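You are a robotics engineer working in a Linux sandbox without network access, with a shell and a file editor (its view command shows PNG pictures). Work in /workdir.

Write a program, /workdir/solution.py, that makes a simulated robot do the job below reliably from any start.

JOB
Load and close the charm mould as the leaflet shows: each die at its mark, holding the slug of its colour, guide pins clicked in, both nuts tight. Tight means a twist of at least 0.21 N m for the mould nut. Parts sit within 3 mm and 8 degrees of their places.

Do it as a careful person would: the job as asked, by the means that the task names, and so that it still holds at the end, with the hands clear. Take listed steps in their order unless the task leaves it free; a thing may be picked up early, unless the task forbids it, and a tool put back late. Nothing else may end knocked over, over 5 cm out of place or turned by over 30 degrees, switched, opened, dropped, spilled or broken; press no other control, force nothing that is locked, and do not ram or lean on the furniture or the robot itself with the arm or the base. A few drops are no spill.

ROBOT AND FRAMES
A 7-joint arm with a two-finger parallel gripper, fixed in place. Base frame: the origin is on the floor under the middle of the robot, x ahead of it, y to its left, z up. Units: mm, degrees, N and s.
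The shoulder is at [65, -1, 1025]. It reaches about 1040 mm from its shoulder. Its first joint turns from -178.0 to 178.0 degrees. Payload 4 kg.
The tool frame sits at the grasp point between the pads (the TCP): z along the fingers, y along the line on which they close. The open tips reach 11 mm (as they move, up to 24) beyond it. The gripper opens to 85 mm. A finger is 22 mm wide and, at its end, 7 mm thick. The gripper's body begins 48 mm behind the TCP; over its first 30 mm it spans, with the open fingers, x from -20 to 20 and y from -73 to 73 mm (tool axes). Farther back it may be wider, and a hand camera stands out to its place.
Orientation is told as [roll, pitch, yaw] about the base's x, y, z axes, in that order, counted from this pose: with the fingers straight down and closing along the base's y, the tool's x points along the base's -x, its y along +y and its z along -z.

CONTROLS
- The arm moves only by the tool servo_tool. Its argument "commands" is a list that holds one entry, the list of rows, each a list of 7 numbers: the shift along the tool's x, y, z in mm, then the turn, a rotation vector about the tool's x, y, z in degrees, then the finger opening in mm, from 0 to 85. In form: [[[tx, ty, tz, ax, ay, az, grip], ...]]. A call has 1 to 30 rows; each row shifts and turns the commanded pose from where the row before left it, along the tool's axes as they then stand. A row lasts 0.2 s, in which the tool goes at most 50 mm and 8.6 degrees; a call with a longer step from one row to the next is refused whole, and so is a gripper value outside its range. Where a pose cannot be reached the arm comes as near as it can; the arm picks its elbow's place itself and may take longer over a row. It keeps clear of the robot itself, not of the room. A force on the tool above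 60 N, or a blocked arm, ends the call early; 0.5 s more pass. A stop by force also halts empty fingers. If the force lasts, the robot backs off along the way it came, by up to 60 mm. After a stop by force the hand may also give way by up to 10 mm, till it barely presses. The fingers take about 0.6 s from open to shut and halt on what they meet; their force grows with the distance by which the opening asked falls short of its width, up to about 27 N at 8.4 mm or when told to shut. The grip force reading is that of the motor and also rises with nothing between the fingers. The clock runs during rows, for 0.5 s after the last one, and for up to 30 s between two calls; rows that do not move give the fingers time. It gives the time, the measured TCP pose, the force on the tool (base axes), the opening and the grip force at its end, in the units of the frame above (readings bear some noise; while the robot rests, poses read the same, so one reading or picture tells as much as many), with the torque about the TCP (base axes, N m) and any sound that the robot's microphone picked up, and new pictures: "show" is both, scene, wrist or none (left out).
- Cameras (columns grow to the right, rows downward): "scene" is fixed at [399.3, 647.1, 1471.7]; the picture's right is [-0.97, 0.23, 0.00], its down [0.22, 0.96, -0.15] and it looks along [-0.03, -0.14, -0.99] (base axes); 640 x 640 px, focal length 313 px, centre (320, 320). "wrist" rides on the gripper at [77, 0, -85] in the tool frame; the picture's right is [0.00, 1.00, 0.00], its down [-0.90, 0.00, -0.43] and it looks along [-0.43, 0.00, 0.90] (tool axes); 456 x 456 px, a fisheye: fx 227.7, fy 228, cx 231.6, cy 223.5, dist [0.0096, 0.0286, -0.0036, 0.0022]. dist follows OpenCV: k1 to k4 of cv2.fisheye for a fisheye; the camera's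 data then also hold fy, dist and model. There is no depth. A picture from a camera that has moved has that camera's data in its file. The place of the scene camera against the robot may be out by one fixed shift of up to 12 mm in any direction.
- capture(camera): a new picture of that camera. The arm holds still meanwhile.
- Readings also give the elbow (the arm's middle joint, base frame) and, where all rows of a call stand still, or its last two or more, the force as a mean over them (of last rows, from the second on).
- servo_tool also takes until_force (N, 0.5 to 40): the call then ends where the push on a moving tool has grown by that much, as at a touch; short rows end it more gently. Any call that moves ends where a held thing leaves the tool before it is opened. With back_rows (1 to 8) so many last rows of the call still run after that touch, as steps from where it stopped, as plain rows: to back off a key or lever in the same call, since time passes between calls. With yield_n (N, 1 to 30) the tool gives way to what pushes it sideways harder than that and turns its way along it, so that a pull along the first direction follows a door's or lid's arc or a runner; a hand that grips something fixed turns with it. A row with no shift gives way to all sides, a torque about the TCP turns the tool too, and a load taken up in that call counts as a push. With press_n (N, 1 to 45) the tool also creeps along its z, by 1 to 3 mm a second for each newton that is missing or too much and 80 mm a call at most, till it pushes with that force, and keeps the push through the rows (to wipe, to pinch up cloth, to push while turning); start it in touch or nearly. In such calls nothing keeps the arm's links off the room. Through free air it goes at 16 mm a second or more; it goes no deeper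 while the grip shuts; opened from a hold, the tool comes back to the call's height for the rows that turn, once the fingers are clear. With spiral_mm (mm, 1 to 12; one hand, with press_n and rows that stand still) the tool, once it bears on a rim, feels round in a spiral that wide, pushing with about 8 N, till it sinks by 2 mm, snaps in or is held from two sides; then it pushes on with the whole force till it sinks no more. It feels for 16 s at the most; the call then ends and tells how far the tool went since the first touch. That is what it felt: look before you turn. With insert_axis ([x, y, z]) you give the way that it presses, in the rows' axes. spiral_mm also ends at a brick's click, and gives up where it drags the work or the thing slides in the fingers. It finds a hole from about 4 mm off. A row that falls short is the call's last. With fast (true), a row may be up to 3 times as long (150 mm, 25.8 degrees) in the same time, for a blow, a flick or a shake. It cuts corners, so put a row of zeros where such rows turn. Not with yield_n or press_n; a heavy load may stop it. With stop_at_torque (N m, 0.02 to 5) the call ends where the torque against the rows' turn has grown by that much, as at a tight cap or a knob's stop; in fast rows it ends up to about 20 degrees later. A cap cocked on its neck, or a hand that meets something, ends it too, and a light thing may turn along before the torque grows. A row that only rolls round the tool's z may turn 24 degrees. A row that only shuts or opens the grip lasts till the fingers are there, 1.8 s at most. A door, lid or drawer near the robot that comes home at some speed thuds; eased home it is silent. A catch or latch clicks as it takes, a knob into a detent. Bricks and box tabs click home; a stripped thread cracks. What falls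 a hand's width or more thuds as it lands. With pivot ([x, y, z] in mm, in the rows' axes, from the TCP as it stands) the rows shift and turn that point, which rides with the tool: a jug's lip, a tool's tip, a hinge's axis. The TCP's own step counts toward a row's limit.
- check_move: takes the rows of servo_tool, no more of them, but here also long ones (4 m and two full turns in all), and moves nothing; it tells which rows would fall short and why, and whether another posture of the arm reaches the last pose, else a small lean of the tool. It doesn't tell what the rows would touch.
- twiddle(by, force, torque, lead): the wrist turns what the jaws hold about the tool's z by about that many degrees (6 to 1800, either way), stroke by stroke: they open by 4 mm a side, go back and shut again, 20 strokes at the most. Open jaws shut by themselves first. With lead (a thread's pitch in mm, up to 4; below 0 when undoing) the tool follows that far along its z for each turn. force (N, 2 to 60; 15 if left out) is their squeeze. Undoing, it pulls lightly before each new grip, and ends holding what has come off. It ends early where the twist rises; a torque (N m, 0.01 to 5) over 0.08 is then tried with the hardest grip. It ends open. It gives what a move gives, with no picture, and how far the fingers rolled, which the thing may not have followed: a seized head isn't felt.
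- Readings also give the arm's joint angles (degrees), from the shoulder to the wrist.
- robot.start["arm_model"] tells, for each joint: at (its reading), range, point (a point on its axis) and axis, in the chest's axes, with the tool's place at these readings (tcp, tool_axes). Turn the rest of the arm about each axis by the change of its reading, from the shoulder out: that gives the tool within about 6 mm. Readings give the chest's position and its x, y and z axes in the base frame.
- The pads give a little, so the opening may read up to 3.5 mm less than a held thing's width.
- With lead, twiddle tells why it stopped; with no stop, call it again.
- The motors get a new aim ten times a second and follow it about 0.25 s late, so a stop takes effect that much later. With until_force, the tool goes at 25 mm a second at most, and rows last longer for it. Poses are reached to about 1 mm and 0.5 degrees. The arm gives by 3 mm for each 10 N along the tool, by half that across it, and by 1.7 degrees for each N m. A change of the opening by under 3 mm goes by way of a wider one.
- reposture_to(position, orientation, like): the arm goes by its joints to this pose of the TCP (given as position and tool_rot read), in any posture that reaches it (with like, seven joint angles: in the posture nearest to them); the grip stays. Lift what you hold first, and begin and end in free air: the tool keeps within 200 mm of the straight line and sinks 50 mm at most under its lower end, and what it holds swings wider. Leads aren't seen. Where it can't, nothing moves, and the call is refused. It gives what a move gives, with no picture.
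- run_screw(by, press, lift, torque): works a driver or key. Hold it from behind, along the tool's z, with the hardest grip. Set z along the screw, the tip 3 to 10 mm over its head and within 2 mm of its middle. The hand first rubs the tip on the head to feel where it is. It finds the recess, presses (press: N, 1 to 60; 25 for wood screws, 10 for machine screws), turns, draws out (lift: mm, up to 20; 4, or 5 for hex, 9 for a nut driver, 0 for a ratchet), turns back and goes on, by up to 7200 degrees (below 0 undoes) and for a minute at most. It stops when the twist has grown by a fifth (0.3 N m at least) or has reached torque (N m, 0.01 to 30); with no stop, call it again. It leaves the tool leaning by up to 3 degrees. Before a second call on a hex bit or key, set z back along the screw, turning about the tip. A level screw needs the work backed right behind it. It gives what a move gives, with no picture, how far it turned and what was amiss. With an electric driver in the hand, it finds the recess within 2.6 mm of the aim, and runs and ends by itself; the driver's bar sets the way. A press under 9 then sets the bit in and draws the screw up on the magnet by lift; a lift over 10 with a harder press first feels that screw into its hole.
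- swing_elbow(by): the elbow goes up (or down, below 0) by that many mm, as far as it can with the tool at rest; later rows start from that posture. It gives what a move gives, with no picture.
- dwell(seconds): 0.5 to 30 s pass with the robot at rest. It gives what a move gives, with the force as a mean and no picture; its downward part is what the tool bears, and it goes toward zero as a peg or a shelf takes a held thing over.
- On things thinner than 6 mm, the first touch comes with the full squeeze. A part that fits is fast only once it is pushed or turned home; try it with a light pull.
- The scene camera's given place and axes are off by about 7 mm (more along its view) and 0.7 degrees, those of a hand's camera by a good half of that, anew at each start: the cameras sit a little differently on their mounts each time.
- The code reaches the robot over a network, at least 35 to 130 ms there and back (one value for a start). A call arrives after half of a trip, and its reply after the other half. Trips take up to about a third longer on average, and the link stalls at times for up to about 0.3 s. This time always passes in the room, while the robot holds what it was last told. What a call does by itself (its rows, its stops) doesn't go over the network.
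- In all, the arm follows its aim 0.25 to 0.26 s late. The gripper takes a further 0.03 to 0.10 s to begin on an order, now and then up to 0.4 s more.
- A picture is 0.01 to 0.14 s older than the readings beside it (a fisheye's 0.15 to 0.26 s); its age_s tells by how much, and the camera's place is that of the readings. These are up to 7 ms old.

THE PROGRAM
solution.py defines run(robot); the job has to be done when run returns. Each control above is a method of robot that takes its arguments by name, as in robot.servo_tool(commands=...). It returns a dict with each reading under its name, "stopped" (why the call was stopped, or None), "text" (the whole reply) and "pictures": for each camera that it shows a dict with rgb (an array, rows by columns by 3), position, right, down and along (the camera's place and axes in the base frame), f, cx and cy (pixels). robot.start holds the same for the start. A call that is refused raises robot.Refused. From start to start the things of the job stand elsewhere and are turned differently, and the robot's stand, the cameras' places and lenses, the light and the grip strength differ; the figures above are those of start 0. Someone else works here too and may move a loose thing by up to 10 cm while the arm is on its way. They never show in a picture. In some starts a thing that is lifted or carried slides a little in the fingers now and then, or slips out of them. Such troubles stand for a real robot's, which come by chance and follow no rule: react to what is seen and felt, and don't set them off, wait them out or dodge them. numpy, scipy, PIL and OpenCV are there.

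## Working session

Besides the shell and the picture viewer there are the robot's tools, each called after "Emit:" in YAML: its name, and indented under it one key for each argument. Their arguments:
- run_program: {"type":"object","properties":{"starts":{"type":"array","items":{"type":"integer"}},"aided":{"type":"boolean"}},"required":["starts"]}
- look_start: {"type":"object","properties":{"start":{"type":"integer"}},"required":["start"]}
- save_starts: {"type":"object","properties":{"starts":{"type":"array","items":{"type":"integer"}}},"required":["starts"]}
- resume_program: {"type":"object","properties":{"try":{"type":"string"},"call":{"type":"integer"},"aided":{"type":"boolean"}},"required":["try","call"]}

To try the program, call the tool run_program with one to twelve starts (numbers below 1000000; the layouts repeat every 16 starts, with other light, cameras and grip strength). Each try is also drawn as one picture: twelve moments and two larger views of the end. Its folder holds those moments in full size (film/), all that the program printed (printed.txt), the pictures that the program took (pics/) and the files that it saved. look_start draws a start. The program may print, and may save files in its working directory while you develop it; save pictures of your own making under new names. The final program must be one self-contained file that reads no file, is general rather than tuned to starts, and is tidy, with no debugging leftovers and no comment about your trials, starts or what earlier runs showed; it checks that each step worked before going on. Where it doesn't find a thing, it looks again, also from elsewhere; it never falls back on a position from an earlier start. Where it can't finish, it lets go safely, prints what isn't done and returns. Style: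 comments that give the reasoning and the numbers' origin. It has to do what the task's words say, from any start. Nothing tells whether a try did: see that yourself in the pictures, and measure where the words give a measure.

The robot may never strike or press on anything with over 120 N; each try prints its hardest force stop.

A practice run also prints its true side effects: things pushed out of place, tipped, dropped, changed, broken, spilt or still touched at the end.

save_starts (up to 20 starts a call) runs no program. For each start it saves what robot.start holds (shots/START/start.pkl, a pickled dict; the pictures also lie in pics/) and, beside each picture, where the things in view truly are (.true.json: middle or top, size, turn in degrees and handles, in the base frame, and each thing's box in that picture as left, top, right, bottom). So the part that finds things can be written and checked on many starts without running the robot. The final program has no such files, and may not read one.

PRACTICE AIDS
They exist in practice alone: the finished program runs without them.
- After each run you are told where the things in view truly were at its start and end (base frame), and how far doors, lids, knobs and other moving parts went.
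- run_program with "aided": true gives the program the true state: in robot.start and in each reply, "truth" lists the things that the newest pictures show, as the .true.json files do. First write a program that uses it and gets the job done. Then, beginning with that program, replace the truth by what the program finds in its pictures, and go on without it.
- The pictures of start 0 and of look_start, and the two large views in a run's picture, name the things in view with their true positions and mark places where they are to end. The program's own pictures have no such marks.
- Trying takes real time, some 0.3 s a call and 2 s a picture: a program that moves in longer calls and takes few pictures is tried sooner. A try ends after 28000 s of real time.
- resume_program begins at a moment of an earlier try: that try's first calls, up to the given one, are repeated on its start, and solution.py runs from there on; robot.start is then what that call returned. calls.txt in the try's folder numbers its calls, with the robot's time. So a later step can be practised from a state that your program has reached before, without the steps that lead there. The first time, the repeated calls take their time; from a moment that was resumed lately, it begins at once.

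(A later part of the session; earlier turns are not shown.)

```bash
cd /workdir/dev; cat src/a_basics.py src/b_arm.py
```

```text
"""Loads and closes the charm mould.

The wrist camera is calibrated on the scene itself, every part is found by its colour and measured by
fitting its outline in several pictures, each grip is planned against a height map of what stands
around, and each placing is checked by touch and by a picture. Units: mm, degrees, N, N m.
"""
import functools
import itertools

import cv2
import numpy as np
from scipy import ndimage
from scipy.optimize import least_squares
from scipy.spatial.transform import Rotation

X, Y, UP = np.eye(3)
FINGERS_DOWN = np.diag([-1.0, 1.0, -1.0])


class Setback(Exception):
    """A step went wrong in a way that a fresh look and another try may cure."""


def turn(axis, degrees):
    """Rotation matrices about an axis; degrees may be an array."""
    vectors = np.multiply.outer(np.asarray(degrees, float), np.asarray(axis, float))
    return Rotation.from_rotvec(vectors.reshape(-1, 3), degrees=True).as_matrix().reshape(*vectors.shape, 3)


def rotvec(matrix):
    return Rotation.from_matrix(matrix).as_rotvec(degrees=True)


def norm(v):
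    return np.linalg.norm(v, axis=-1)


def unit(v):
    return v / (norm(v)[..., None] + 1e-12)


def dot(a, b):
    return np.sum(a * b, axis=-1)


def wrap(degrees):
    return (degrees + 180.0) % 360.0 - 180.0


def angle(a, b):
    return np.degrees(np.arccos(np.clip(dot(unit(a), unit(b)), -1.0, 1.0)))


def angle_about(axis, a, b):
    return np.degrees(np.arctan2(dot(np.cross(a, b), axis), dot(a, b)))


def heading(v):
    return np.degrees(np.arctan2(v[..., 1], v[..., 0]))


def swing(a, b):
    """The smallest turn that takes direction a to direction b."""
    return turn(unit(np.cross(a, b)), angle(a, b))


def ramp(value, zero, one):
    return np.clip((value - zero) / (one - zero), 0.0, 1.0)


def hand_axes(yaw, lean=0.0):
    """Fingers down, leaning about their closing line; a positive lean lifts the camera."""
    return turn(UP, yaw) @ turn(Y, lean) @ FINGERS_DOWN


class Pose:
    """A place and three axes (the columns of R). Called on points, it carries them out of its frame."""

    def __init__(self, p, R=np.eye(3)):
        self.p, self.R = np.array(p, float), np.array(R, float)

    def __call__(self, points):
        return np.asarray(points, float) @ self.R.T + self.p

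    def __matmul__(self, other):
        return Pose(self(other.p), self.R @ other.R)

    def __add__(self, shift):
        return Pose(self.p + shift, self.R)

    @property
    def inverse(self):
        return Pose(-self.p @ self.R, self.R.T)

    def turned(self, rotation, about):
        return Pose(about + rotation @ (self.p - about), rotation @ self.R)


# ---------------------------------------------------------------------------------------------- arm

def tool_pose(reply):
    return Pose(reply["position"], Rotation.from_euler("xyz", reply["tool_rot"], degrees=True).as_matrix() @ FINGERS_DOWN)


class Arm:
    """Absolute moves on top of servo_tool's relative rows."""

    def __init__(self, robot):
        self.robot = robot
        self.reply = robot.start
        self.opening, self.heard = 85.0, ""
        self.aim = self.pose
        model = robot.start["arm_model"]
        joints = np.array(model["point"], float)
        self.shoulder = np.array([*joints[0, :2], joints[1, 2]]) + robot.start["chest position"]
        self.upper = norm(joints[3] - joints[1])
        self.fore = norm(joints[5] - joints[3])
        self.hand = norm(np.array(model["tcp"]) - joints[5])

    @property
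    def pose(self):
        return tool_pose(self.reply)

    @property
    def width(self):
        return self.reply["grip_width"]

    def bearing(self, p):
        return heading(p - self.shoulder)

    def posture(self, p, R):
        """Joint angles for tool poses with the elbow straight up, and the reach left over."""
        tool = R[..., 2]
        wrist = p - self.hand * tool - self.shoulder
        span = np.minimum(norm(wrist), self.upper + self.fore - 1e-3)
        at_shoulder = np.arccos((self.upper ** 2 + span ** 2 - self.fore ** 2) / (2 * self.upper * span))
        at_elbow = np.arccos((span ** 2 - self.upper ** 2 - self.fore ** 2) / (2 * self.upper * self.fore))
        lift = np.radians(angle(wrist, UP)) - at_shoulder
        out = unit(wrist * [1, 1, 0])
        fore = np.sin(lift + at_elbow)[..., None] * out + np.cos(lift + at_elbow)[..., None] * UP
        hinge = unit(np.cross(fore, tool))
        joints = [heading(wrist), np.degrees(lift), 0 * lift, np.degrees(at_elbow),
                  angle_about(-fore, np.cross(UP, out), hinge), angle(fore, tool),
                  angle_about(-tool, hinge, -R[..., 1])]
        return np.stack(joints, -1), self.upper + self.fore - norm(wrist)

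    def strain(self, p, R):
        """0 for an easy pose, growing toward the joints' limits, infinite beyond them."""
        joints, spare = self.posture(p, R)
        q = np.abs(joints)
        near = np.stack([ramp(spare, 45, 8), ramp(q[..., 3], 125, 140), ramp(q[..., 4], 50, 100),
                         ramp(q[..., 5], 30, 12), ramp(q[..., 5], 100, 113), ramp(q[..., 6], 100, 155)])
        return np.where(near.max(0) < 1, (near ** 2).sum(0), np.inf)

    def unwound_yaw(self, pose):
        """The hand's yaw, counted so that it never jumps across the last joint's gap."""
        yaw = heading(swing(pose.R[:, 2], -UP) @ pose.R[:, 1]) - 90
        middle = self.bearing(pose.p) - 180
        return middle + wrap(yaw - middle)

    def path(self, start, end, step=48.0, degrees=8.2):
        """Poses along the straight line, spaced within a row's limits of 50 mm and 8.6 degrees."""
        yaw0, yaw1 = self.unwound_yaw(start), self.unwound_yaw(end)
        tilt0, tilt1 = (rotvec(swing(-UP, pose.R[:, 2])) for pose in (start, end))
        for count in itertools.count(max(int(np.ceil(norm(end.p - start.p) / step)), int(abs(yaw1 - yaw0) / 2 / degrees), 1)):
            share = np.linspace(0, 1, count + 1)
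            axes = Rotation.from_rotvec(tilt0 + share[:, None] * (tilt1 - tilt0), degrees=True).as_matrix() \
                @ hand_axes(yaw0 + share * (yaw1 - yaw0))
            if norm(rotvec(axes[1:] @ axes[:-1].transpose(0, 2, 1))).max() <= degrees:
                return [Pose(start.p + s * (end.p - start.p), R) for s, R in zip(share[1:], axes[1:])]

    def follow(self, poses, still=0, opening=None, **options):
        """Goes through the poses and then rests for some rows, in which the fingers go to the opening."""
        poses = [self.aim, *poses]
        steps = [a.inverse @ b for a, b in zip(poses, poses[1:])]
        rows = [[*step.p, *rotvec(step.R), self.opening] for step in steps]
        if opening is not None:
            self.opening = float(np.clip(opening, 0, 85))
        rows += [[0] * 6 + [self.opening]] * still
        show = options.pop("show", "none")
        for k in range(0, len(rows), 30):
            self.reply = self.robot.servo_tool(commands=[[[float(v) for v in row] for row in rows[k:k + 30]]],
                                               show=show if k + 30 >= len(rows) else "none", **options)
            self.heard += self.reply.get("heard", "")
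            if self.reply["stopped"] or any("out of reach" in key for key in self.reply):
                self.aim = self.pose
                if "row's line" in str(self.reply["stopped"]):
                    # Touches are made on straight moves, and leave the commanded pose on that line.
                    way = unit(poses[-1].p - poses[0].p)
                    self.aim = poses[0] + way * dot(self.pose.p - poses[0].p, way)
                return False
        # Sticking joints cost up to 3 mm and a load 0.3 mm a newton; a larger miss means that the count is off.
        lost = norm(self.pose.p - poses[-1].p) > 5 + 0.3 * norm(self.reply["contact_force"])
        self.aim = self.pose if lost else poses[-1]
        return True

    def move(self, pose, step=48.0, **options):
        return self.follow(self.path(self.aim, pose, step), **options)

    def shift(self, by, step=48.0, **options):
        return self.move(self.aim + by, step, **options)

    def grip(self, opening):
        self.follow([], still=1, opening=opening)

    def settle(self, goal):
        """Goes to the pose. The joints stick and slip by about 0.7 mm, so only a larger miss is worth mending."""
        went = self.move(goal, step=20, still=1)
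        off = goal.p - self.pose.p
        return went and (norm(off[:2]) < 0.8 or self.shift(0.7 * off, still=1))

    def press(self, newtons, down, poses=(), **options):
        """Pushes along the direction with a steady force, at rest or through the poses."""
        self.follow(poses, still=3, press_n=newtons, insert_axis=(down @ self.aim.R).tolist(), **options)
        self.aim = self.pose

    def twist(self, point):
        """The torque that resists a clockwise turn about the upright through the point."""
        return self.reply["ft_torque"][2] + np.cross(self.pose.p - point, self.reply["contact_force"])[2] / 1000

    def square_elbow(self):
        """Turning the hand lets the elbow creep sideways, toward the post on the robot's stand."""
        pose, swivel = self.pose, self.reply["joint angles"][2]
        if -40 < swivel < 22:
            return
        try:
            self.reply = self.robot.reposture_to(position=self.reply["position"], orientation=self.reply["tool_rot"],
                                                 like=self.posture(pose.p, pose.R)[0].tolist())
        except self.robot.Refused:
            return
        self.aim = self.pose
```

```bash
cd /workdir/dev; cat src/h_job.py
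```

```text
# ---------------------------------------------------------------------------------------------- job

TRIES = 7
PITCH = 1.25
NUT_HOME = 47.0   # a nut's height over the base when it meets its collar on a level plate
TIGHT = 0.35      # the 0.21 N m asked for, and four times the torque sensor's noise


class Job(Bench):
    def __init__(self, robot):
        super().__init__(robot)
        self.origin = None   # the tool's pose where the held thing was taken
        self.tried = []      # the tool's axes in the grips tried for the present step
        self.strokes = {}    # for each nut, the grip and the yaws with which it is turned

    # ---- taking and setting parts

    def take(self, thing, grip, width, room):
        """Grips the thing across this width, with the jaws opened wider by room, and lifts it."""
        arm = self.arm
        view = self.travel(thing.pose @ grip + UP * 45, opening=width + room)
        if fit(thing, [view], self.things(), shift=(3, 3, 0.1), tilt=(0.1, 0.1, 4)) < thing.kind.sure - 0.15:
            raise Setback(f"the {thing} is not where it was")
        goal = thing.pose @ grip
        self.tried.append(goal.R)
        bite = thing.pose(thing.kind.corners)[:, 2].max() - goal(hand_points(width))[:, 2].min()
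        self.check(arm.settle(goal + UP * (bite + 8)))
        self.check(arm.shift(UP * (goal.p - arm.pose.p), until_force=5, still=1))
        arm.grip(0)
        if not self.grips(width):
            arm.grip(max(arm.width, width) + 8)
            raise Setback(f"the jaws did not close on the {thing}")
        self.held, self.held_width, self.origin = thing, width, arm.pose
        # The pads centre and square what they hold.
        self.in_hand = Pose(arm.pose.inverse(thing.pose.p) * [1, 0, 1], grip.R.T)
        self.check(arm.shift(UP * 24, step=8))

    def put_down(self, place):
        """Sets the held thing down by feel, with the tool at about this pose."""
        self.travel(place + UP * 25)
        self.arm.settle(place + UP * 18)
        if self.held.kind is PIN and abs(self.held.pose.R[2, 2]) > 0.6:
            self.lower(place)
        else:
            self.arm.shift(-UP * 24, step=4, until_force=3.5)
        self.let_go()

    def fetch(self, thing, seat):
        """Takes the thing in a grip that also suits its seat, and returns the seat as turned for that grip."""
        relief = self.relief(thing)
        plan = plan_move(self.arm, relief, thing, alike(thing.kind, self.base.pose @ seat), self.tried)
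        if not plan:
            spots = [self.board.pose((x, y, 4.5)) for x in range(-140, 91, 33) for y in (-50, 0, 50)]
            others = [other for other in self.things(thing) if other is not self.board]
            spots.sort(key=lambda spot: -min(other.distance(spot) for other in others))
            grip, width, place = plan_shift(self.arm, relief, thing, spots[:4], self.tried)
            self.take(thing, grip, width, room=8)
            self.put_down(place)
            raise Setback(f"the {thing} had to be set aside first")
        thing.pose, grip, seat = plan
        self.take(thing, grip, thing.kind.width, room=11)
        return self.base.pose.inverse @ seat

    def check_grip(self, view):
        """Measures the held thing. The camera rides with it and can hardly tell depth from tilt, so the place
        known from the grip stands unless a slide explains the picture much better."""
        thing = self.held
        frame = np.c_[np.cross(view.tool.R[:, 1], UP), view.tool.R[:, 1], UP]
        steady = best_fit(thing.kind, thing.colour, [thing.pose], [view], (), frame=frame, shift=(0.15, 0.1, 0.1), tilt=(0.02,) * 3)
        slid = best_fit(thing.kind, thing.colour, [thing.pose + -UP * by for by in (0, 3, 6)], [view], (), frame=frame,
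                        shift=(0.15, 0.1, 4), tilt=(0.02, 1, 0.02))
        pixels = norm(view.project(slid.pose(thing.kind.corners)) - view.project(steady.pose(thing.kind.corners))).max()
        thing.pose = (slid if slid.score > steady.score + 0.2 and pixels > 2.5 else steady).pose
        self.in_hand = view.tool.inverse @ thing.pose

    def check_base(self, view):
        if not self.follow_base([view]):
            raise Setback("the base is not where it was")

    def bring(self, seat):
        """Holds the thing just over its seat, and returns the tool's pose for it to sit there."""
        arm, kind = self.arm, self.held.kind

        def goal():
            return self.base.pose @ seat @ self.in_hand.inverse

        # The plate would hide the whole base, so with it the look is taken from the side.
        across = self.base.pose.R[:, 1]
        aside = across * np.sign(across @ (self.board.pose.p - self.base.pose.p)) * (105 if kind is PLATE else 0)
        view = self.travel(goal() + UP * (kind.depth + 14) + aside)
        self.check_grip(view)
        self.check_base(view)
        if kind is PLATE:
            self.check(arm.move(goal() + UP * (kind.depth + 14), step=20))
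        elif arm.aim.p[2] > goal().p[2] + kind.depth + 20:
            self.check_base(self.look(arm.path(arm.aim, goal() + UP * (kind.depth + 10), step=20)))
        self.check(arm.settle(goal() + UP * (kind.depth + 3)))
        return goal()

    def wiggle(self, radius):
        """Presses lightly while circling and rocking, till four holes all find their pins and studs."""
        start = self.arm.aim
        poses = [(start + radius * np.sqrt(s) * (turn(UP, 1080 * s) @ X)).turned(turn(UP, 0.8 * np.sin(10 * np.pi * s)), start.p)
                 for s in np.linspace(0, 1, 26, endpoint=False)]
        self.arm.press(2.5, -UP, poses + [start])

    def lower(self, goal):
        """Lowers the held thing by feel, and returns how far short of the goal it stays."""
        arm, kind = self.arm, self.held.kind

        def short():
            self.check()
            return arm.pose.p[2] - goal.p[2]

        arm.shift(-UP * (short() + 3), step=4, until_force=3.5)
        if kind is PLATE:
            for radius in (1.2, 2, 3, 2):
                if short() > 2:
                    self.wiggle(radius)
        else:
            # A pin meets its catch 6 mm before its seat.
            stuck = 8 if kind is PIN else min(0.6 * kind.depth, 4)
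            if short() > stuck:
                arm.press(4, -UP)
            if short() > stuck:
                arm.press(6, -UP, spiral_mm=4)
        if kind is not PIN and short() > 2:
            arm.shift(-UP * (short() + 4), step=2, until_force=8)
        return short()

    def let_go(self):
        """Opens a little, rises and looks back."""
        arm, thing = self.arm, self.held
        thing.pose, self.held = arm.pose @ self.in_hand, None
        arm.grip(self.held_width + 7)
        return self.look(arm.path(arm.aim, arm.aim + UP * (thing.kind.bite + 30), step=15))

    def insert(self, seat):
        arm, thing = self.arm, self.held
        for _ in range(3):
            goal = self.bring(seat)
            short = self.lower(goal)
            if thing.kind is PIN and short < 8:
                # The catch takes about 14 N; the pin starts to slide in the pads at about as much.
                arm.shift(-UP * (short + 10), step=2, until_force=16, still=1)
                return self.let_go()
            if short < 2.5:
                return self.let_go()
            self.check(arm.shift(UP * (thing.kind.depth + 12 - short), step=6))
        raise Setback(f"the {thing} does not go in")

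    def touch(self, top, axes, opening, newtons):
        """Comes down on a small top with the fingertips' lowest edge, and returns the height at which they stop."""
        arm = self.arm
        edge = axes @ [-11 * np.clip(axes[2, 0] / 0.15, -1, 1), 0, fingertip(opening)]
        arm.grip(opening)
        self.check(arm.settle(Pose(top + UP * 7 - edge, axes)))
        if not arm.shift(-UP * (16 + 0.3 * newtons), step=3, until_force=newtons):
            # After a stop the hand may hang a millimetre clear.
            arm.press(3, -UP)
        height = arm.pose.p[2] + edge[2]
        self.check(arm.move(Pose(top + UP * 10 - edge, axes), step=15))
        return height

    def push_home(self, pin, seat):
        """Clicks in a pin that stands on its catch."""
        top = self.base.pose(seat([0, 0, PIN.top]))
        axes = min((hand_axes(yaw, lean) for yaw in range(0, 360, 30) for lean in (0, 22, 33)),
                   key=lambda R: pose_cost(self.arm, self.relief(pin), Pose(top - R[:, 2] * 24, R), hand_points(0)))
        self.check_base(self.travel(Pose(top + UP * 25 - axes[:, 2] * 24, axes), opening=0))
        top = self.base.pose(seat([0, 0, PIN.top + 4]))
        height = self.touch(top, axes, 0, 24)
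        if "snap" not in self.arm.heard and abs(height - top[2] + 4) > 1.5:
            raise Setback("the pin does not click in")
        pin.pose = self.base.pose @ seat
        return self.look()

    def misfit(self, thing, seat):
        """How far the thing is from its seat, sideways and upward, and by how many degrees it tilts."""
        off = (self.base.pose @ seat).inverse @ thing.pose
        return norm(off.p[:2]), off.p[2], min(angle(off.R[:, 2], way) for way in (UP, -UP))

    def confirm(self, thing, seat, view):
        """Makes sure by a picture, or in doubt by three, that the thing sits in its seat."""
        self.check_base(view)
        views = [view]
        for ways in ((), (-110, 110)):
            views += self.views_round(self.base.pose(seat.p), 130, ways)
            # Colour is no help here: a slug stands in a die of its own colour.
            seen = best_fit(thing.kind, None, [self.base.pose @ seat], views, self.things(thing), shift=(0.5, 0.5, 1), tilt=(1, 1, 1))
            aside, above, tilt = self.misfit(seen, seat)
            thing.pose = seen.pose
            if seen.score > thing.kind.sure - 0.2 and aside < 2.5 and abs(above) < 2.8 and tilt < 6:
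                thing.seat = seat
                return
        raise Setback(f"the {thing} does not sit in its place")

    def install(self, kind, colour, x, y):
        seat = Pose((x, y, kind.seat))
        loose = [part for part in self.parts if part.kind is kind and part.colour == colour and not part.seat]
        if not loose:
            raise Setback(f"the {Thing(kind, seat, colour)} is not to be seen")
        thing = min(loose, key=lambda part: self.misfit(part, seat)[0])
        aside, above, tilt = self.misfit(thing, seat)
        self.arm.heard = ""
        if aside < 2.5 and tilt < 6 and above < (8 if kind is PIN else 2.5):
            view = self.view_of(thing.pose.p, UP * 150)
        else:
            seat = self.fetch(thing, seat)
            view = self.insert(seat)
        if kind is PIN and "snap" not in self.arm.heard:
            view = self.push_home(thing, seat)
        self.confirm(thing, seat, view)

    # ---- the nuts

    def nut_at(self, stud):
        return next((part for part in self.parts if part.kind is NUT and part.seat and norm(part.seat.p[:2] - stud) < 1), None)

    def reach_nut(self, nut):
        """Goes to over the nut, turned as in the middle of a stroke."""
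        places = [self.base.pose([*nut.seat.p[:2], z]) for z in (NUT.seat, NUT_HOME - 1)]
        if nut not in self.strokes:
            self.strokes[nut] = plan_strokes(self.arm, self.relief(nut), places)
        grip, yaws = self.strokes[nut]
        self.check_base(self.travel(Pose(places[0] + UP * 25, turn(UP, yaws.mean())) @ grip, opening=NUT.width + NUT_ROOM))

    def play(self, nut):
        """Feels how far the nut still has to go: the tips come down on the stud, and then astride it on the nut."""
        grip, yaws = self.strokes[nut]
        axes = turn(UP, yaws.mean()) @ grip.R
        stud = self.base.pose([*nut.seat.p[:2], STUD_TOP])
        shows = self.touch(stud + UP * 2, axes, 0, 3) - self.touch(stud - UP * 2, axes, 15, 3)
        if shows > 9:
            nut.seat = None
            raise Setback("the nut is not on its stud")
        nut.seat.p[2] = STUD_TOP - shows - NUT.top
        return nut.seat.p[2] - NUT_HOME

    def screw(self, nut, degrees):
        """Turns the nut down by so many degrees (up, below 0). If it gets tight, returns after how many it did."""
        arm = self.arm
        grip, yaws = self.strokes[nut]
        way, first = (1, yaws[0]) if degrees > 0 else (-1, yaws[-1])
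        centre = self.base.pose(nut.seat.p)
        # An upright hand only rolls, which it may do three times as fast while the nut runs free.
        fast = bool(grip.R[2, 2] < -0.999 and abs(degrees) > 200)

        def hold(turned):
            return Pose(centre - UP * way * PITCH * turned / 360, turn(UP, first - way * turned)) @ grip

        def arc(start, end, lift=0):
            count = int(abs(end - start) / (22.6 if fast else 7.6)) + 1
            return [hold(turned) + UP * lift for turned in np.linspace(start, end, count + 1)[1:]]

        def yield_sideways():
            # The arm gives by 0.15 mm a newton; the side force points to the stud's true place.
            centre[:2] += 0.06 * np.array(arm.reply["contact_force"])[:2]

        arm.grip(NUT.width + NUT_ROOM)
        self.check(arm.move(hold(0) + UP * 14, step=20, still=1))
        done, twist = 0.0, 0.0
        while done < abs(degrees) - 5 and twist < TIGHT:
            self.check(arm.move(hold(0), until_force=6))
            arm.grip(0)
            if not self.grips(NUT.width):
                arm.grip(NUT.width + NUT_ROOM)
                raise Setback("the jaws did not close on the nut")
            yield_sideways()
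            turned = span = min(np.ptp(yaws), abs(degrees) - done)
            if not arm.follow(arc(0, span), fast=fast, stop_at_torque=0.22 if way > 0 else 2.0):
                self.check("torque" in str(arm.reply["stopped"]))
                # A stop tells only of a peak in passing: go on in small steps and read the twist at rest.
                turned = wrap(way * (first - heading((arm.aim @ grip.inverse).R[:, 0])) - 120) + 120
                while turned < span and twist < TIGHT:
                    turned += 2.5 if twist > 0.15 else 5
                    self.check(arm.follow([hold(turned)], still=1))
                    twist = way * arm.twist(centre)
            yield_sideways()
            arm.grip(NUT.width + NUT_ROOM)
            done += turned
            # Going back above the nut, the fingers cannot brush it and undo the stroke.
            back = arc(turned, 0, 14) if done < abs(degrees) - 5 and twist < TIGHT else []
            self.check(arm.follow([hold(turned) + UP * 14] + back, fast=fast))
            nut.seat.p[2] = max(nut.seat.p[2] - way * PITCH * turned / 360, NUT_HOME - 1)
            centre[2] = self.base.pose(nut.seat.p)[2]
        self.check(arm.shift(UP * 14))
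        return done if twist >= TIGHT else None

    def run_down(self, stud):
        """Sets a nut on the stud and spins it down till it almost meets its collar.

        The plate rests only on the slugs, so one nut alone would tip it and lift its other end.
        """
        fresh = not self.nut_at(stud)
        if fresh:
            self.install(NUT, None, *stud)
        nut = self.nut_at(stud)
        self.reach_nut(nut)
        play = NUT.seat - NUT_HOME if fresh else self.play(nut)
        for _ in range(4):
            if play < 1.6 or self.screw(nut, 360 * (play - 1.0) / PITCH) is not None:
                return
            play = self.play(nut)
        raise Setback("the nut does not run down")

    def tighten(self):
        """Tightens the nuts by turns, a little at a time, till neither gives any more, and feels that the plate is level."""
        for _ in range(3):
            nuts = sorted(map(self.nut_at, STUDS), key=lambda nut: -nut.seat.p[2])
            firm = 0
            for nut in nuts * 10:
                self.reach_nut(nut)
                turned = self.screw(nut, 135)
                firm = 0 if turned is None else firm + 1 if turned < 30 else 1
                if firm == 2:
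                    break
            else:
                raise Setback("the nuts do not get tight")
            plays = {}
            for nut in sorted(nuts, key=lambda other: other is not nut):
                self.reach_nut(nut)
                plays[nut] = self.play(nut)
            low, high = sorted(plays, key=plays.get)
            if plays[high] < 2.0:
                return
            # The plate has rocked about an outer slug, whose distances from the studs are about as 1 to 5.
            for nut, back in ((high, 0.6), (low, plays[high] / 5 + 0.5)):
                self.reach_nut(nut)
                self.screw(nut, -360 * back / PITCH)
            for nut in (low, high):
                self.run_down(nut.seat.p[:2])
        raise Setback("the plate does not get level")

    # ---- the whole

    def free_hand(self):
        """Puts back what is held, and lifts the hand clear of all that stands on the table."""
        arm = self.arm
        arm.aim = arm.pose
        if self.held and self.grips(self.held_width):
            self.put_down(self.origin)
        self.held = None
        lowest = arm.pose(hand_points(round(arm.width)))[:, 2].min()
        arm.shift(UP * max(self.table + 100 - lowest, 1), step=20)

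    def persist(self, step, *arguments):
        """Does a step; after a setback it frees the hand, looks the table over and tries again."""
        self.tried = []
        for attempt in range(TRIES):
            try:
                if attempt:
                    spot = np.array([*self.arm.pose([0, 0, 24])[:2], self.table + 10])
                    self.free_hand()
                    self.take_stock(spot, attempt - 1)
                    self.strokes = {}
                return step(*arguments)
            except (Setback, self.arm.robot.Refused) as setback:
                print(f"Setback: {setback}.")
        raise Setback("no try worked")

    def steps(self):
        """The leaflet's steps in their order."""
        pockets = list(zip(self.base.marks, POCKETS))
        steps = [(f"the {colour} {kind.name}", self.install, kind, colour, x, 0) for kind in (DIE, SLUG) for colour, x in pockets]
        for kind, places in ((PIN, PIN_HOLES), (PLATE, [(0, 0)]), (COLLAR, STUDS)):
            steps += [(f"a {kind.name}", self.install, kind, None, *place) for place in places]
        return steps + [("a nut", self.run_down, stud) for stud in STUDS] + [("tightening the nuts", self.tighten)]

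    def work(self):
        for aside in (0, -12, 12, -30):
            try:
                self.survey(aside)
                break
            except Setback as setback:
                print(f"Setback: {setback}.")
        else:
            print("Nothing is done: the mould and its parts were not found.")
            return
        steps = self.steps()
        try:
            while steps:
                self.persist(*steps[0][1:])
                steps.pop(0)
        except Setback:
            print("Not done:", ", ".join(step[0] for step in steps) + ".")
        try:
            self.free_hand()
        except Setback:
            self.arm.grip(self.arm.width + 10)


def run(robot):
    Job(robot).work()
```

```bash
cd /workdir/dev; cat src/f_plan.py src/g_bench.py
```

```text
# ----------------------------------------------------------------------------------------- planning

CRUISE = 60.0     # hand and load travel at least this far over the table: above any loose part
NUT_ROOM = 10.0   # opened by this much, the fingers pass midway between a nut and the guide pin beside it


class Relief:
    """The heights of all that stands on the table, on a 1 mm grid, widened by a few sideways gaps.

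    A hand that clears it at a pose also clears it on the way straight down to that pose.
    """

    GAPS = (1, 2, 4, 7, 12)
    COSTS = np.array([np.inf, 8.0, 2.5, 0.6, 0.15, 0.0])

    def __init__(self, things, table):
        self.table = table
        corners = np.vstack([thing.pose(thing.kind.corners)[:, :2] for thing in things])
        self.corner, self.size = corners.min(0) - 20, np.ptp(corners, axis=0).astype(int) + 40
        heights = np.full(self.size, table, np.float32)
        for thing in things:
            skin = thing.pose(thing.kind.skin)
            np.maximum.at(heights, self._cells(skin), skin[:, 2].astype(np.float32))
        self.levels = []
        for more in np.diff(np.r_[0, self.GAPS]):
            heights = cv2.dilate(heights, cv2.getStructuringElement(cv2.MORPH_ELLIPSE, (2 * more + 1, 2 * more + 1)))
            self.levels.append(heights)

    def _cells(self, points):
        cells = np.clip(points[..., :2] - self.corner + 0.5, 0, self.size - 1).astype(int)
        return cells[..., 0], cells[..., 1]

    def headroom(self, points, level):
        return (points[..., 2] - self.levels[level][self._cells(points)]).min(-1)

    def crowding(self, points):
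        """A cost that grows as the gap round the points shrinks, infinite where they would touch."""
        cells, level = self._cells(points), 0
        while level < len(self.GAPS) and (points[:, 2] - self.levels[level][cells]).min() > 0.4:
            level += 1
        return self.COSTS[level]

    def rise(self, points):
        """How far the points must go up to be moved about freely."""
        return max(self.table + CRUISE - points[:, 2].min(), 14 - self.headroom(points, -1), 0.0)


@functools.cache
def hand_points(*openings):
    """Points on the hand's surface at these openings: close on the fingers, wider and 4 mm out elsewhere."""
    points = []
    for k, piece in enumerate(hand_pieces(max(openings)) + hand_pieces(min(openings))[-4::2]):
        finger = piece[..., 2].max() > 0
        piece = piece + (0 if finger else 4) * np.sign(piece - piece.mean((0, 1, 2)))
        edges = [norm(np.diff(piece, axis=axis)).max() for axis in range(3)]
        ticks = [np.linspace(0, 1, int(edge / (2.5 if finger else 7)) + 2) for edge in edges]
        grid = np.einsum("ai,bj,ck,ijkx->abcx", *[np.c_[1 - t, t] for t in ticks], piece, optimize=True)
        shell = np.ones(grid.shape[:3], bool)
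        shell[1:-1, 1:-1, 1:-1] = False
        points.append(grid[shell])
    return np.vstack(points)


def pose_cost(arm, relief, pose, points, lift=70):
    """What speaks against a tool pose: strain on the arm, there and on the way in, a slant, and crowding."""
    slant = angle(pose.R[:, 2], -UP)
    if slant > 85:
        return np.inf
    cost = arm.strain(pose.p, pose.R) + (slant / 40) ** 2
    if np.isfinite(cost):
        cost += relief.crowding(pose(points))
    if np.isfinite(cost):
        cost += arm.strain(pose.p + UP * lift, pose.R)
    return float(cost)


def staleness(pose, tried):
    """Tool axes that were tried in vain cost more, so that another try is also another way."""
    return sum(2 * ramp(norm(rotvec(pose.R.T @ R)), 40, 0) for R in tried)


def alike(kind, pose, flips=False):
    """The poses in which a thing of this kind fills the same space."""
    step = 15 if kind.round else 90 if kind is DIE else 180
    sides = (0, 180) if flips and kind.round else (0,)
    return [pose @ Pose((0, 0, 0), turn(X, side) @ turn(UP, yaw)) for side in sides for yaw in range(0, 360, step)]


def grips(kind, leans, bites=(1.0, 0.75)):
    """Tool poses in a thing's frame that close along its y, each with a cost for how little the pads cover."""
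    tip = fingertip(kind.width)
    half = 4.0 if kind.round else 10.0
    strip = np.stack(np.meshgrid(np.linspace(-half, half, 9), 0, kind.top - np.linspace(0, kind.bite, 12)), -1).reshape(-1, 3)
    for lean in leans:
        R = hand_axes(0, lean)
        side = 1 if lean <= 0 else -1
        low_corner = R @ [11 * side, 0, tip]
        # Leaning, the pad's low corner has to come nearer to the thing's axis for the pad to cover that.
        places = {11} if lean == 0 else {5, 8} if abs(lean) < 40 else {-1, 2, 5, 8, 12}
        for aside, bite in itertools.product(places, bites):
            grip = Pose([-aside * side, 0, kind.top - bite * kind.bite] - low_corner, R)
            local = grip.inverse(strip)
            cover = np.mean((np.abs(local[:, 0]) <= 11.01) & (local[:, 2] <= tip + 0.01))
            if cover > 0.18:
                yield grip, 4 * (1 - cover) ** 2 + (1 - cover)


def plan_move(arm, relief, thing, seats, tried):
    """The cheapest way, if there is one, to take the thing to one of the seats: (its pose, grip, seat)."""
    kind = thing.kind
    poses = alike(kind, thing.pose, flips=True)
    taking, leaving = hand_points(kind.width, kind.width + 11), hand_points(kind.width, kind.width + 7)
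    present = arm.unwound_yaw(arm.aim)
    # A lying part is stood up by a hand that leans one way to take it and the other way to set it.
    slight, steep = (0, 12, -12, 22, -22, 33, -33), (45, -45, 57, -57, 68, -68)
    for leans in (slight, steep) if abs(thing.pose.R[2, 2]) > 0.6 else (steep, slight):
        best = (np.inf, None)
        for grip, weakness in grips(kind, leans):
            picks, places = [pose @ grip for pose in poses], [seat @ grip for seat in seats]
            pick_costs = np.array([pose_cost(arm, relief, pose, taking) + staleness(pose, tried) for pose in picks])
            if weakness + pick_costs.min() >= best[0]:
                continue
            place_costs = np.array([pose_cost(arm, relief, pose, leaving) for pose in places])
            pick_yaws, place_yaws = (np.array([arm.unwound_yaw(pose) for pose in side]) for side in (picks, places))
            costs = (weakness + (pick_costs + np.abs(pick_yaws - present) / 500)[:, None] + place_costs
                     + np.abs(pick_yaws[:, None] - place_yaws) / 400)
            i, j = np.unravel_index(costs.argmin(), costs.shape)
            if costs[i, j] < best[0]:
                best = (costs[i, j], (poses[i], grip, seats[j]))
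        if best[1]:
            break
    return best[1]


def plan_shift(arm, relief, thing, spots, tried):
    """A way to move an awkward part to one of the roomy spots: (grip, its width, the tool's pose over the spot).

    Any two opposite sides will do. The part keeps its stance, but a die that is upside down is rolled onto its side.
    """
    kind = thing.kind
    roll = kind is DIE and thing.pose.R[2, 2] < -0.6
    picks = [(np.inf,)]
    for pose, (axis, width) in itertools.product(alike(kind, thing.pose), ((1, kind.width), (2, 2 * kind.top))):
        if abs(pose.R[2, axis]) < 0.14 and kind is not PLATE:
            # On the round side of a lying part the tips must pass its middle.
            depths = (4, 2.5) if kind.round and axis == 1 and abs(pose.R[2, 2]) < 0.6 else (4, 2, 0, -3)
            for yaw, lean, aside, depth in itertools.product((-90, 90), (45, -45) if roll else (0, 15, -15), range(-9, 10, 3), depths):
                R = hand_axes(heading(pose.R[:, axis]) + yaw, lean)
                pick = Pose(pose.p + R @ [aside, 0, depth - fingertip(width)], R)
                cost = pose_cost(arm, relief, pick, hand_points(width, width + 8)) + staleness(pick, tried)
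                picks.append((cost + (aside / 7) ** 2 - depth / 5, pick, width, lean))
    if np.isinf(min(pick[0] for pick in picks)):
        raise Setback(f"there is no room to grip the {thing}")
    _, pick, width, lean = min(picks, key=lambda pick: pick[0])
    grip, best = thing.pose.inverse @ pick, (np.inf, None)
    for spot, yaw in itertools.product(spots, range(0, 360, 30)):
        R = hand_axes(yaw, -lean if roll else lean) @ grip.R.T
        place = Pose(spot - UP * (kind.corners @ R[2]).min(), R) @ grip
        # A lying part is next taken by a hand that leans toward its top, which is easiest toward the robot.
        cost = pose_cost(arm, relief, place, hand_points(width, width + 7)) - R[:2, 2] @ unit(arm.shoulder - spot)[:2]
        best = min(best, (cost, place), key=lambda option: option[0])
    if not best[1]:
        raise Setback(f"there is no room to set the {thing} down")
    return grip, width, best[1]


def plan_strokes(arm, relief, places):
    """The grip and the yaws, clockwise, that turn a nut at these places best.

    The nut grips like an octagon, so strokes of whole eighths of a turn keep the pads on its flats.
    On its stud it stands over the narrower collar, so the tips may reach below it.
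    """
    points = hand_points(NUT.width, NUT.width + NUT_ROOM)
    yaws = arm.bearing(places[0]) - 180 + np.arange(150, -151, -7.5)
    best = (0.0, None)
    for grip, weakness in grips(NUT, (0, 12, -12, 22, -22, 30, -30, 37, -37, 44, -44), bites=(1.0, 0.75, 1.3)):
        # An upright hand turns by its last joint alone, which is faster and keeps it better centred.
        ease = (2.0 if grip.R[2, 2] < -0.999 else -grip.R[2, 2]) / (1 + weakness)
        if ease * 30 ** 0.7 <= best[0]:
            continue
        costs = np.array([max(pose_cost(arm, relief, Pose(p, turn(UP, yaw)) @ grip, points, lift=15) for p in places)
                          for yaw in yaws])
        for steps in range(6, 31, 6):
            for first in range(len(yaws) - steps):
                span = slice(first, first + steps + 1)
                merit = ease * steps ** 0.7 / (1 + 0.2 * costs[span].mean())
                if costs[span].max() < 4.5 and merit > best[0]:
                    best = (merit, (grip, yaws[span]))
    if not best[1]:
        raise Setback("there is no room to turn the nut")
    return best[1]


def plan_route(arm, relief, points, goal, hub):
    """Poses that carry the points of hand and load to above the goal, as low as is safe.

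    The hand turns on the way, or else at one end or over the hub, whichever keeps it lowest.
    """
    start, best = arm.aim, (np.inf, None)
    hub = np.array([*hub[:2], max(start.p[2], goal.p[2])])
    for stops in ([], [Pose(start.p, goal.R)], [Pose(goal.p, start.R)], [Pose(hub, start.R), Pose(hub, goal.R)]):
        ends = [start, *stops, goal]
        poses = [start] + [pose for a, b in zip(ends, ends[1:]) for pose in arm.path(a, b, step=18, degrees=4)]
        rises = ndimage.maximum_filter1d([relief.rise(pose(points)) for pose in poses], 5)
        poses = [pose + UP * rise for pose, rise in zip(poses, rises)]
        strain = arm.strain(np.array([pose.p for pose in poses]), np.array([pose.R for pose in poses]))
        cost = len(poses) + max(pose.p[2] for pose in poses) / 2 + 10 * min(strain.max(), 4) + 60 * np.isinf(strain).sum()
        best = min(best, (cost, poses[:-1:2] + poses[-1:]), key=lambda option: option[0])
    return best[1]


# -------------------------------------------------------------------------------------------- bench

# First views, all with the fingertips above the leaflet: the TCP's bearing and distance from the shoulder, the
# hand's yaw from that bearing, its lean, and a further tilt outward. Varied yaws and leans are what calibrates
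# the camera; the first three lie close together so that the leaflet's print can be matched between them.
OVERVIEW = ((88, 560, -50, 0, 30), (83, 560, -45, 0, 30), (78, 560, -40, 0, 30), (45, 520, -45, -20, 0),
            (55, 560, -120, 0, 0), (50, 580, -190, 22, 0), (25, 500, -260, 0, 0))
OVERVIEW_HEIGHT = 1095.0
LENS = np.array([77.0, 0.0, -85.0])
KIT = {(PLATE, None): 1, **{(kind, colour): 1 for kind in (DIE, SLUG) for colour in COLOURS},
       (NUT, None): 2, (COLLAR, None): 2, (PIN, None): 2}


class Bench:
    """What is known of the table, and the moves that look at it and get about over it."""

    def __init__(self, robot):
        self.arm = Arm(robot)
        picture = robot.start["pictures"]["wrist"]
        axes = np.array([picture[key] for key in ("right", "down", "along")]).T
        self.mount = Pose((np.array(picture["position"]) - robot.start["position"]) @ axes)
        self.table = self.base = self.board = self.leaflet = None
        self.parts, self.first_views, self.first_parts = [], [], []
        self.held = self.held_width = self.in_hand = None

    def things(self, without=None):
        """All that stands on the table; what is home moves with the base."""
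        for part in self.parts:
            if part.seat:
                part.pose = self.base.pose @ part.seat
        return [thing for thing in (self.base, self.board, self.leaflet, *self.parts)
                if thing and thing is not without and thing is not self.held]

    def relief(self, without=None):
        return Relief(self.things(without), self.table)

    def grips(self, width):
        """Whether the jaws stand at this width; the pads give by up to 3.5 mm."""
        return -3.5 < self.arm.width - width < 2.5

    def check(self, went=True):
        if self.held and not self.grips(self.held_width):
            raise Setback(f"the {self.held} slipped out")
        if not went:
            raise Setback(f"the arm was stopped: {self.arm.reply['stopped'] or 'out of reach'}")

    def look(self, poses=()):
        """Goes through the poses and takes a picture, after a rest: it may be 0.26 s old, and the arm as late."""
        self.check(self.arm.follow(poses, still=2, show="wrist"))
        view = View(self.arm.reply, self.mount)
        if self.held:
            self.held.pose = view.tool @ self.in_hand
        return view

    def travel(self, goal, opening=None):
        """Goes up and across to the goal, or to as near above it as is roomy, and looks from there."""
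        arm = self.arm
        points = hand_points(round(arm.width), round(opening or arm.width))[::3]
        if self.held:
            points = np.vstack([points, self.in_hand(self.held.kind.skin[::5])])
        route = plan_route(arm, self.relief(), points, goal, self.board.pose.p)
        if route[0].p[2] > arm.aim.p[2] + 3:
            self.check(arm.move(route[0], step=25))
        arm.square_elbow()
        if opening is not None:
            arm.opening = opening
        return self.look([pose for a, b in zip([arm.aim] + route[1:], route[1:]) for pose in arm.path(a, b)])

    def view_of(self, target, offset, yaw=None):
        """Looks at the target from about the offset, with the hand beside the line of sight."""
        arm, relief, points = self.arm, self.relief(), hand_points(6)[::3]
        yaw = arm.unwound_yaw(arm.aim) if yaw is None else arm.bearing(target) + yaw
        best = (np.inf, None)
        for way, lean, inward in itertools.product(range(0, 360, 20), (-25, 0, 25), (0, 80)):
            R = hand_axes(way, lean)
            eye = offset + inward * unit((arm.shoulder - target) * [1, 1, 0])
            pose = Pose(target + eye - R @ LENS, R)
            rise = relief.rise(pose(points))
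            pose += UP * rise
            # The fingers hide the picture from 30 degrees off the tool's axis on; it is sharpest at 25.
            cost = (arm.strain(pose.p, R) + (angle(-eye, R @ [-0.1, 0, 1]) / 25) ** 2 + rise / 20 + inward / 20
                    + abs(arm.unwound_yaw(pose) - yaw) / 80)
            best = min(best, (cost, pose), key=lambda option: option[0])
        if best[1] is None:
            raise Setback("there is no place to look from")
        return self.travel(best[1], opening=6)

    def views_round(self, target, height, ways):
        """Views from the sides, counted from the target's bearing, 25 degrees off the vertical."""
        return [self.view_of(target, height * (UP + 0.45 * turn(UP, self.arm.bearing(target) + way) @ X)) for way in ways]

    def overview(self, aside=0.0):
        arm, views = self.arm, []
        arm.opening = 6.0
        self.check(arm.move(Pose([*arm.aim.p[:2], max(arm.aim.p[2], OVERVIEW_HEIGHT)], arm.aim.R)))
        for bearing, distance, yaw, lean, tilt in OVERVIEW:
            bearing += aside
            p = arm.shoulder + distance * turn(UP, bearing) @ X
            R = turn(turn(UP, bearing + 20) @ -Y, tilt) @ hand_axes(bearing + yaw, lean)
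            arm.square_elbow()
            arm.move(Pose([*p[:2], OVERVIEW_HEIGHT], R), still=2, show="wrist")
            if arm.reply["pictures"]:
                views.append(View(arm.reply, self.mount))
        return views

    def close_views(self):
        """Views from about 210 mm up, round the board and over the base."""
        board = self.board.pose
        outward = board.R[:, 1] * np.sign(board.R[:, 1] @ (board.p - self.arm.shoulder))
        left = np.cross(UP, outward)
        views = [self.view_of(board.p + left * aside + outward * (across / 3 - 20), UP * 215 + outward * across * 0.8, yaw)
                 for aside, across, yaw in ((-140, -70, -260), (-130, 50, -190), (0, -80, -120), (20, 50, -180),
                                            (150, -80, -260), (170, 40, -150))]
        return views + [self.view_of(self.base.pose.p, UP * 200, -100)]

    def survey(self, aside):
        """The first look at everything."""
        wide = self.overview(aside)
        self.mount, cloud = calibrate(wide, self.mount)
        heights = cloud[:, 2]
        self.table = np.percentile(heights[np.abs(heights - np.median(heights)) < 45], 20)
        volume = Volume(wide, self.arm.shoulder[:2] - 150, self.arm.shoulder[:2] + 880, self.table + np.arange(6, 40, 4))
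        self.base = find_base(volume)
        self.table = self.base.pose.p[2] - BASE_HEIGHT
        self.board = find_board(volume, self.table)
        self.leaflet = find_leaflet(cloud, self.table, wide, self.base.pose.p)
        close = self.close_views()
        views = wide + close
        self.mount, _ = calibrate(views, self.mount)
        fit(self.base, views, tilt=(0.3, 0.3, 3), reaches=(4, 3, 2))
        self.table = self.base.pose.p[2] - BASE_HEIGHT
        self.board.pose.p[2] = self.table + 4.5
        fit(self.board, views, shift=(9, 9, 0.1), tilt=(0.05, 0.05, 3))
        orient_board(self.board, views)
        self.parts = []
        self.search(self.volume(views[3:]))
        self.first_views, self.first_parts = close, [part.copy() for part in self.parts if part.score > part.kind.sure]

    def volume(self, views):
        middles = np.array([self.base.pose.p[:2], self.board.pose.p[:2]])
        return Volume(views, middles.min(0) - 330, middles.max(0) + 330, self.table + np.arange(2, 75, 7))

    def doubt(self, thing):
        """Look-alikes lie far from the base and the board, are printed on the leaflet, or lay there already
        while the real parts were elsewhere."""
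        p = thing.pose.p
        doubt = 0.2 * ramp(min(self.base.distance(p), self.board.distance(p)), 70, 220)
        if self.leaflet:
            doubt += 0.3 * ramp(self.leaflet.distance(p), 12, 6)
        known = [part for part in self.first_parts if str(part) == str(thing) and norm(part.pose.p - p) > 10]
        if thing.score and len(known) == KIT[thing.kind, thing.colour]:
            before = fit(thing.copy(), self.first_views, shift=(1, 1, 1), tilt=(2, 2, 2), reaches=(2, 2))
            doubt += 0.4 * ramp(before / thing.score, 0.6, 0.85)
        return doubt

    def search(self, volume):
        """Finds the parts of the kit that are not accounted for."""
        def lacking(kind, colour=None):
            return KIT[kind, colour] - sum(part.kind is kind and part.colour == colour for part in self.parts)

        places = socket_places(self.board) + [self.base.pose((x, y, PIN.seat + 5)) for x, y in PIN_HOLES]
        pins = standing_pins([p for p in places if all(part.distance(p) > 0 for part in self.parts)], volume.views, self.things())
        self.parts += [pin for pin in pins[:lacking(PIN)] if pin.score > LIKELY]
        for kind, colour in KIT:
            if lacking(kind, colour):
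                self.parts += find_parts(volume, kind, colour, self.things(), self.relief(), lacking(kind, colour), self.doubt)

    def take_stock(self, spot, more):
        """Looks at the spot and the whole bench, and finds again whatever has moved.

        With more above 0 it also looks from farther out.
        """
        views = self.views_round(spot, 170, 90 * more + np.array([-100, 100, 180])) + self.close_views()
        if more:
            views += self.overview(6.0 * (more - 2))[3:]
        volume = self.volume(views)
        if not self.follow_base(views):
            self.find_base_again(volume)
        if fit(self.board, views, self.things(), shift=(9, 9, 0.1), tilt=(0.05, 0.05, 3)) < 0.25:
            way, self.board = self.board.pose.R[:, 0], find_board(volume, self.table)
            self.board.pose = max(alike(BOARD, self.board.pose), key=lambda pose: pose.R[:, 0] @ way)
        for part in [part for part in self.parts if not part.seat]:
            fit(part, nearest(views, part.pose.p), self.things(), shift=(3, 3, 3), tilt=(5, 5, 5), reaches=(4, 3, 2))
            # A pin's outline fits nearly as well anywhere along its axis, so it is always sought anew.
            if part.score < part.kind.sure or part.kind is PIN:
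                self.parts.remove(part)
            else:
                rest(part, views, self.things(), self.table)
        self.search(volume)

    def follow_base(self, views):
        """Measures the base near where it was: it is loose, and every touch may shift it a little."""
        before, hiding = self.base.pose, self.things(self.base) + [self.held] * bool(self.held)
        if fit(self.base, nearest(views, before.p), hiding, shift=(3, 3, 0.1), tilt=(0.05, 0.05, 1), reaches=(4, 2, 2)) > 0.6:
            return True
        starts = [before @ Pose((x, y, 0), turn(UP, yaw)) for x in (-6, 0, 6) for y in (-6, 0, 6) for yaw in (-2, 0, 2)]
        found = best_fit(BASE, None, starts, views, hiding, shift=(5, 5, 0.1), tilt=(0.05, 0.05, 2))
        self.base.pose = found.pose if found.score > 0.45 else before
        return found.score > 0.45

    def find_base_again(self, volume):
        """By its marks, or by the plate's handle once the plate covers them."""
        before = self.base.pose
        if any(part.kind is PLATE and part.seat for part in self.parts):
            guesses = [Pose(patch.mean(0), turn(UP, way)) for p, patch, way in volume.blobs("dark", PLATE.width, 0.05)
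                       if p[2] > before.p[2] + PLATE.seat + 4 and norm(p - before.p) < 170][:5]
        else:
            guesses = [find_base(volume).pose]
        for guess in guesses:
            pose = max(alike(BASE, guess), key=lambda pose: pose.R[:, 0] @ before.R[:, 0])
            self.base.pose = Pose([*pose.p[:2], before.p[2]], pose.R)
            if self.follow_base(volume.views):
                return
        self.base.pose = before
        raise Setback("the mould is not to be seen")
```

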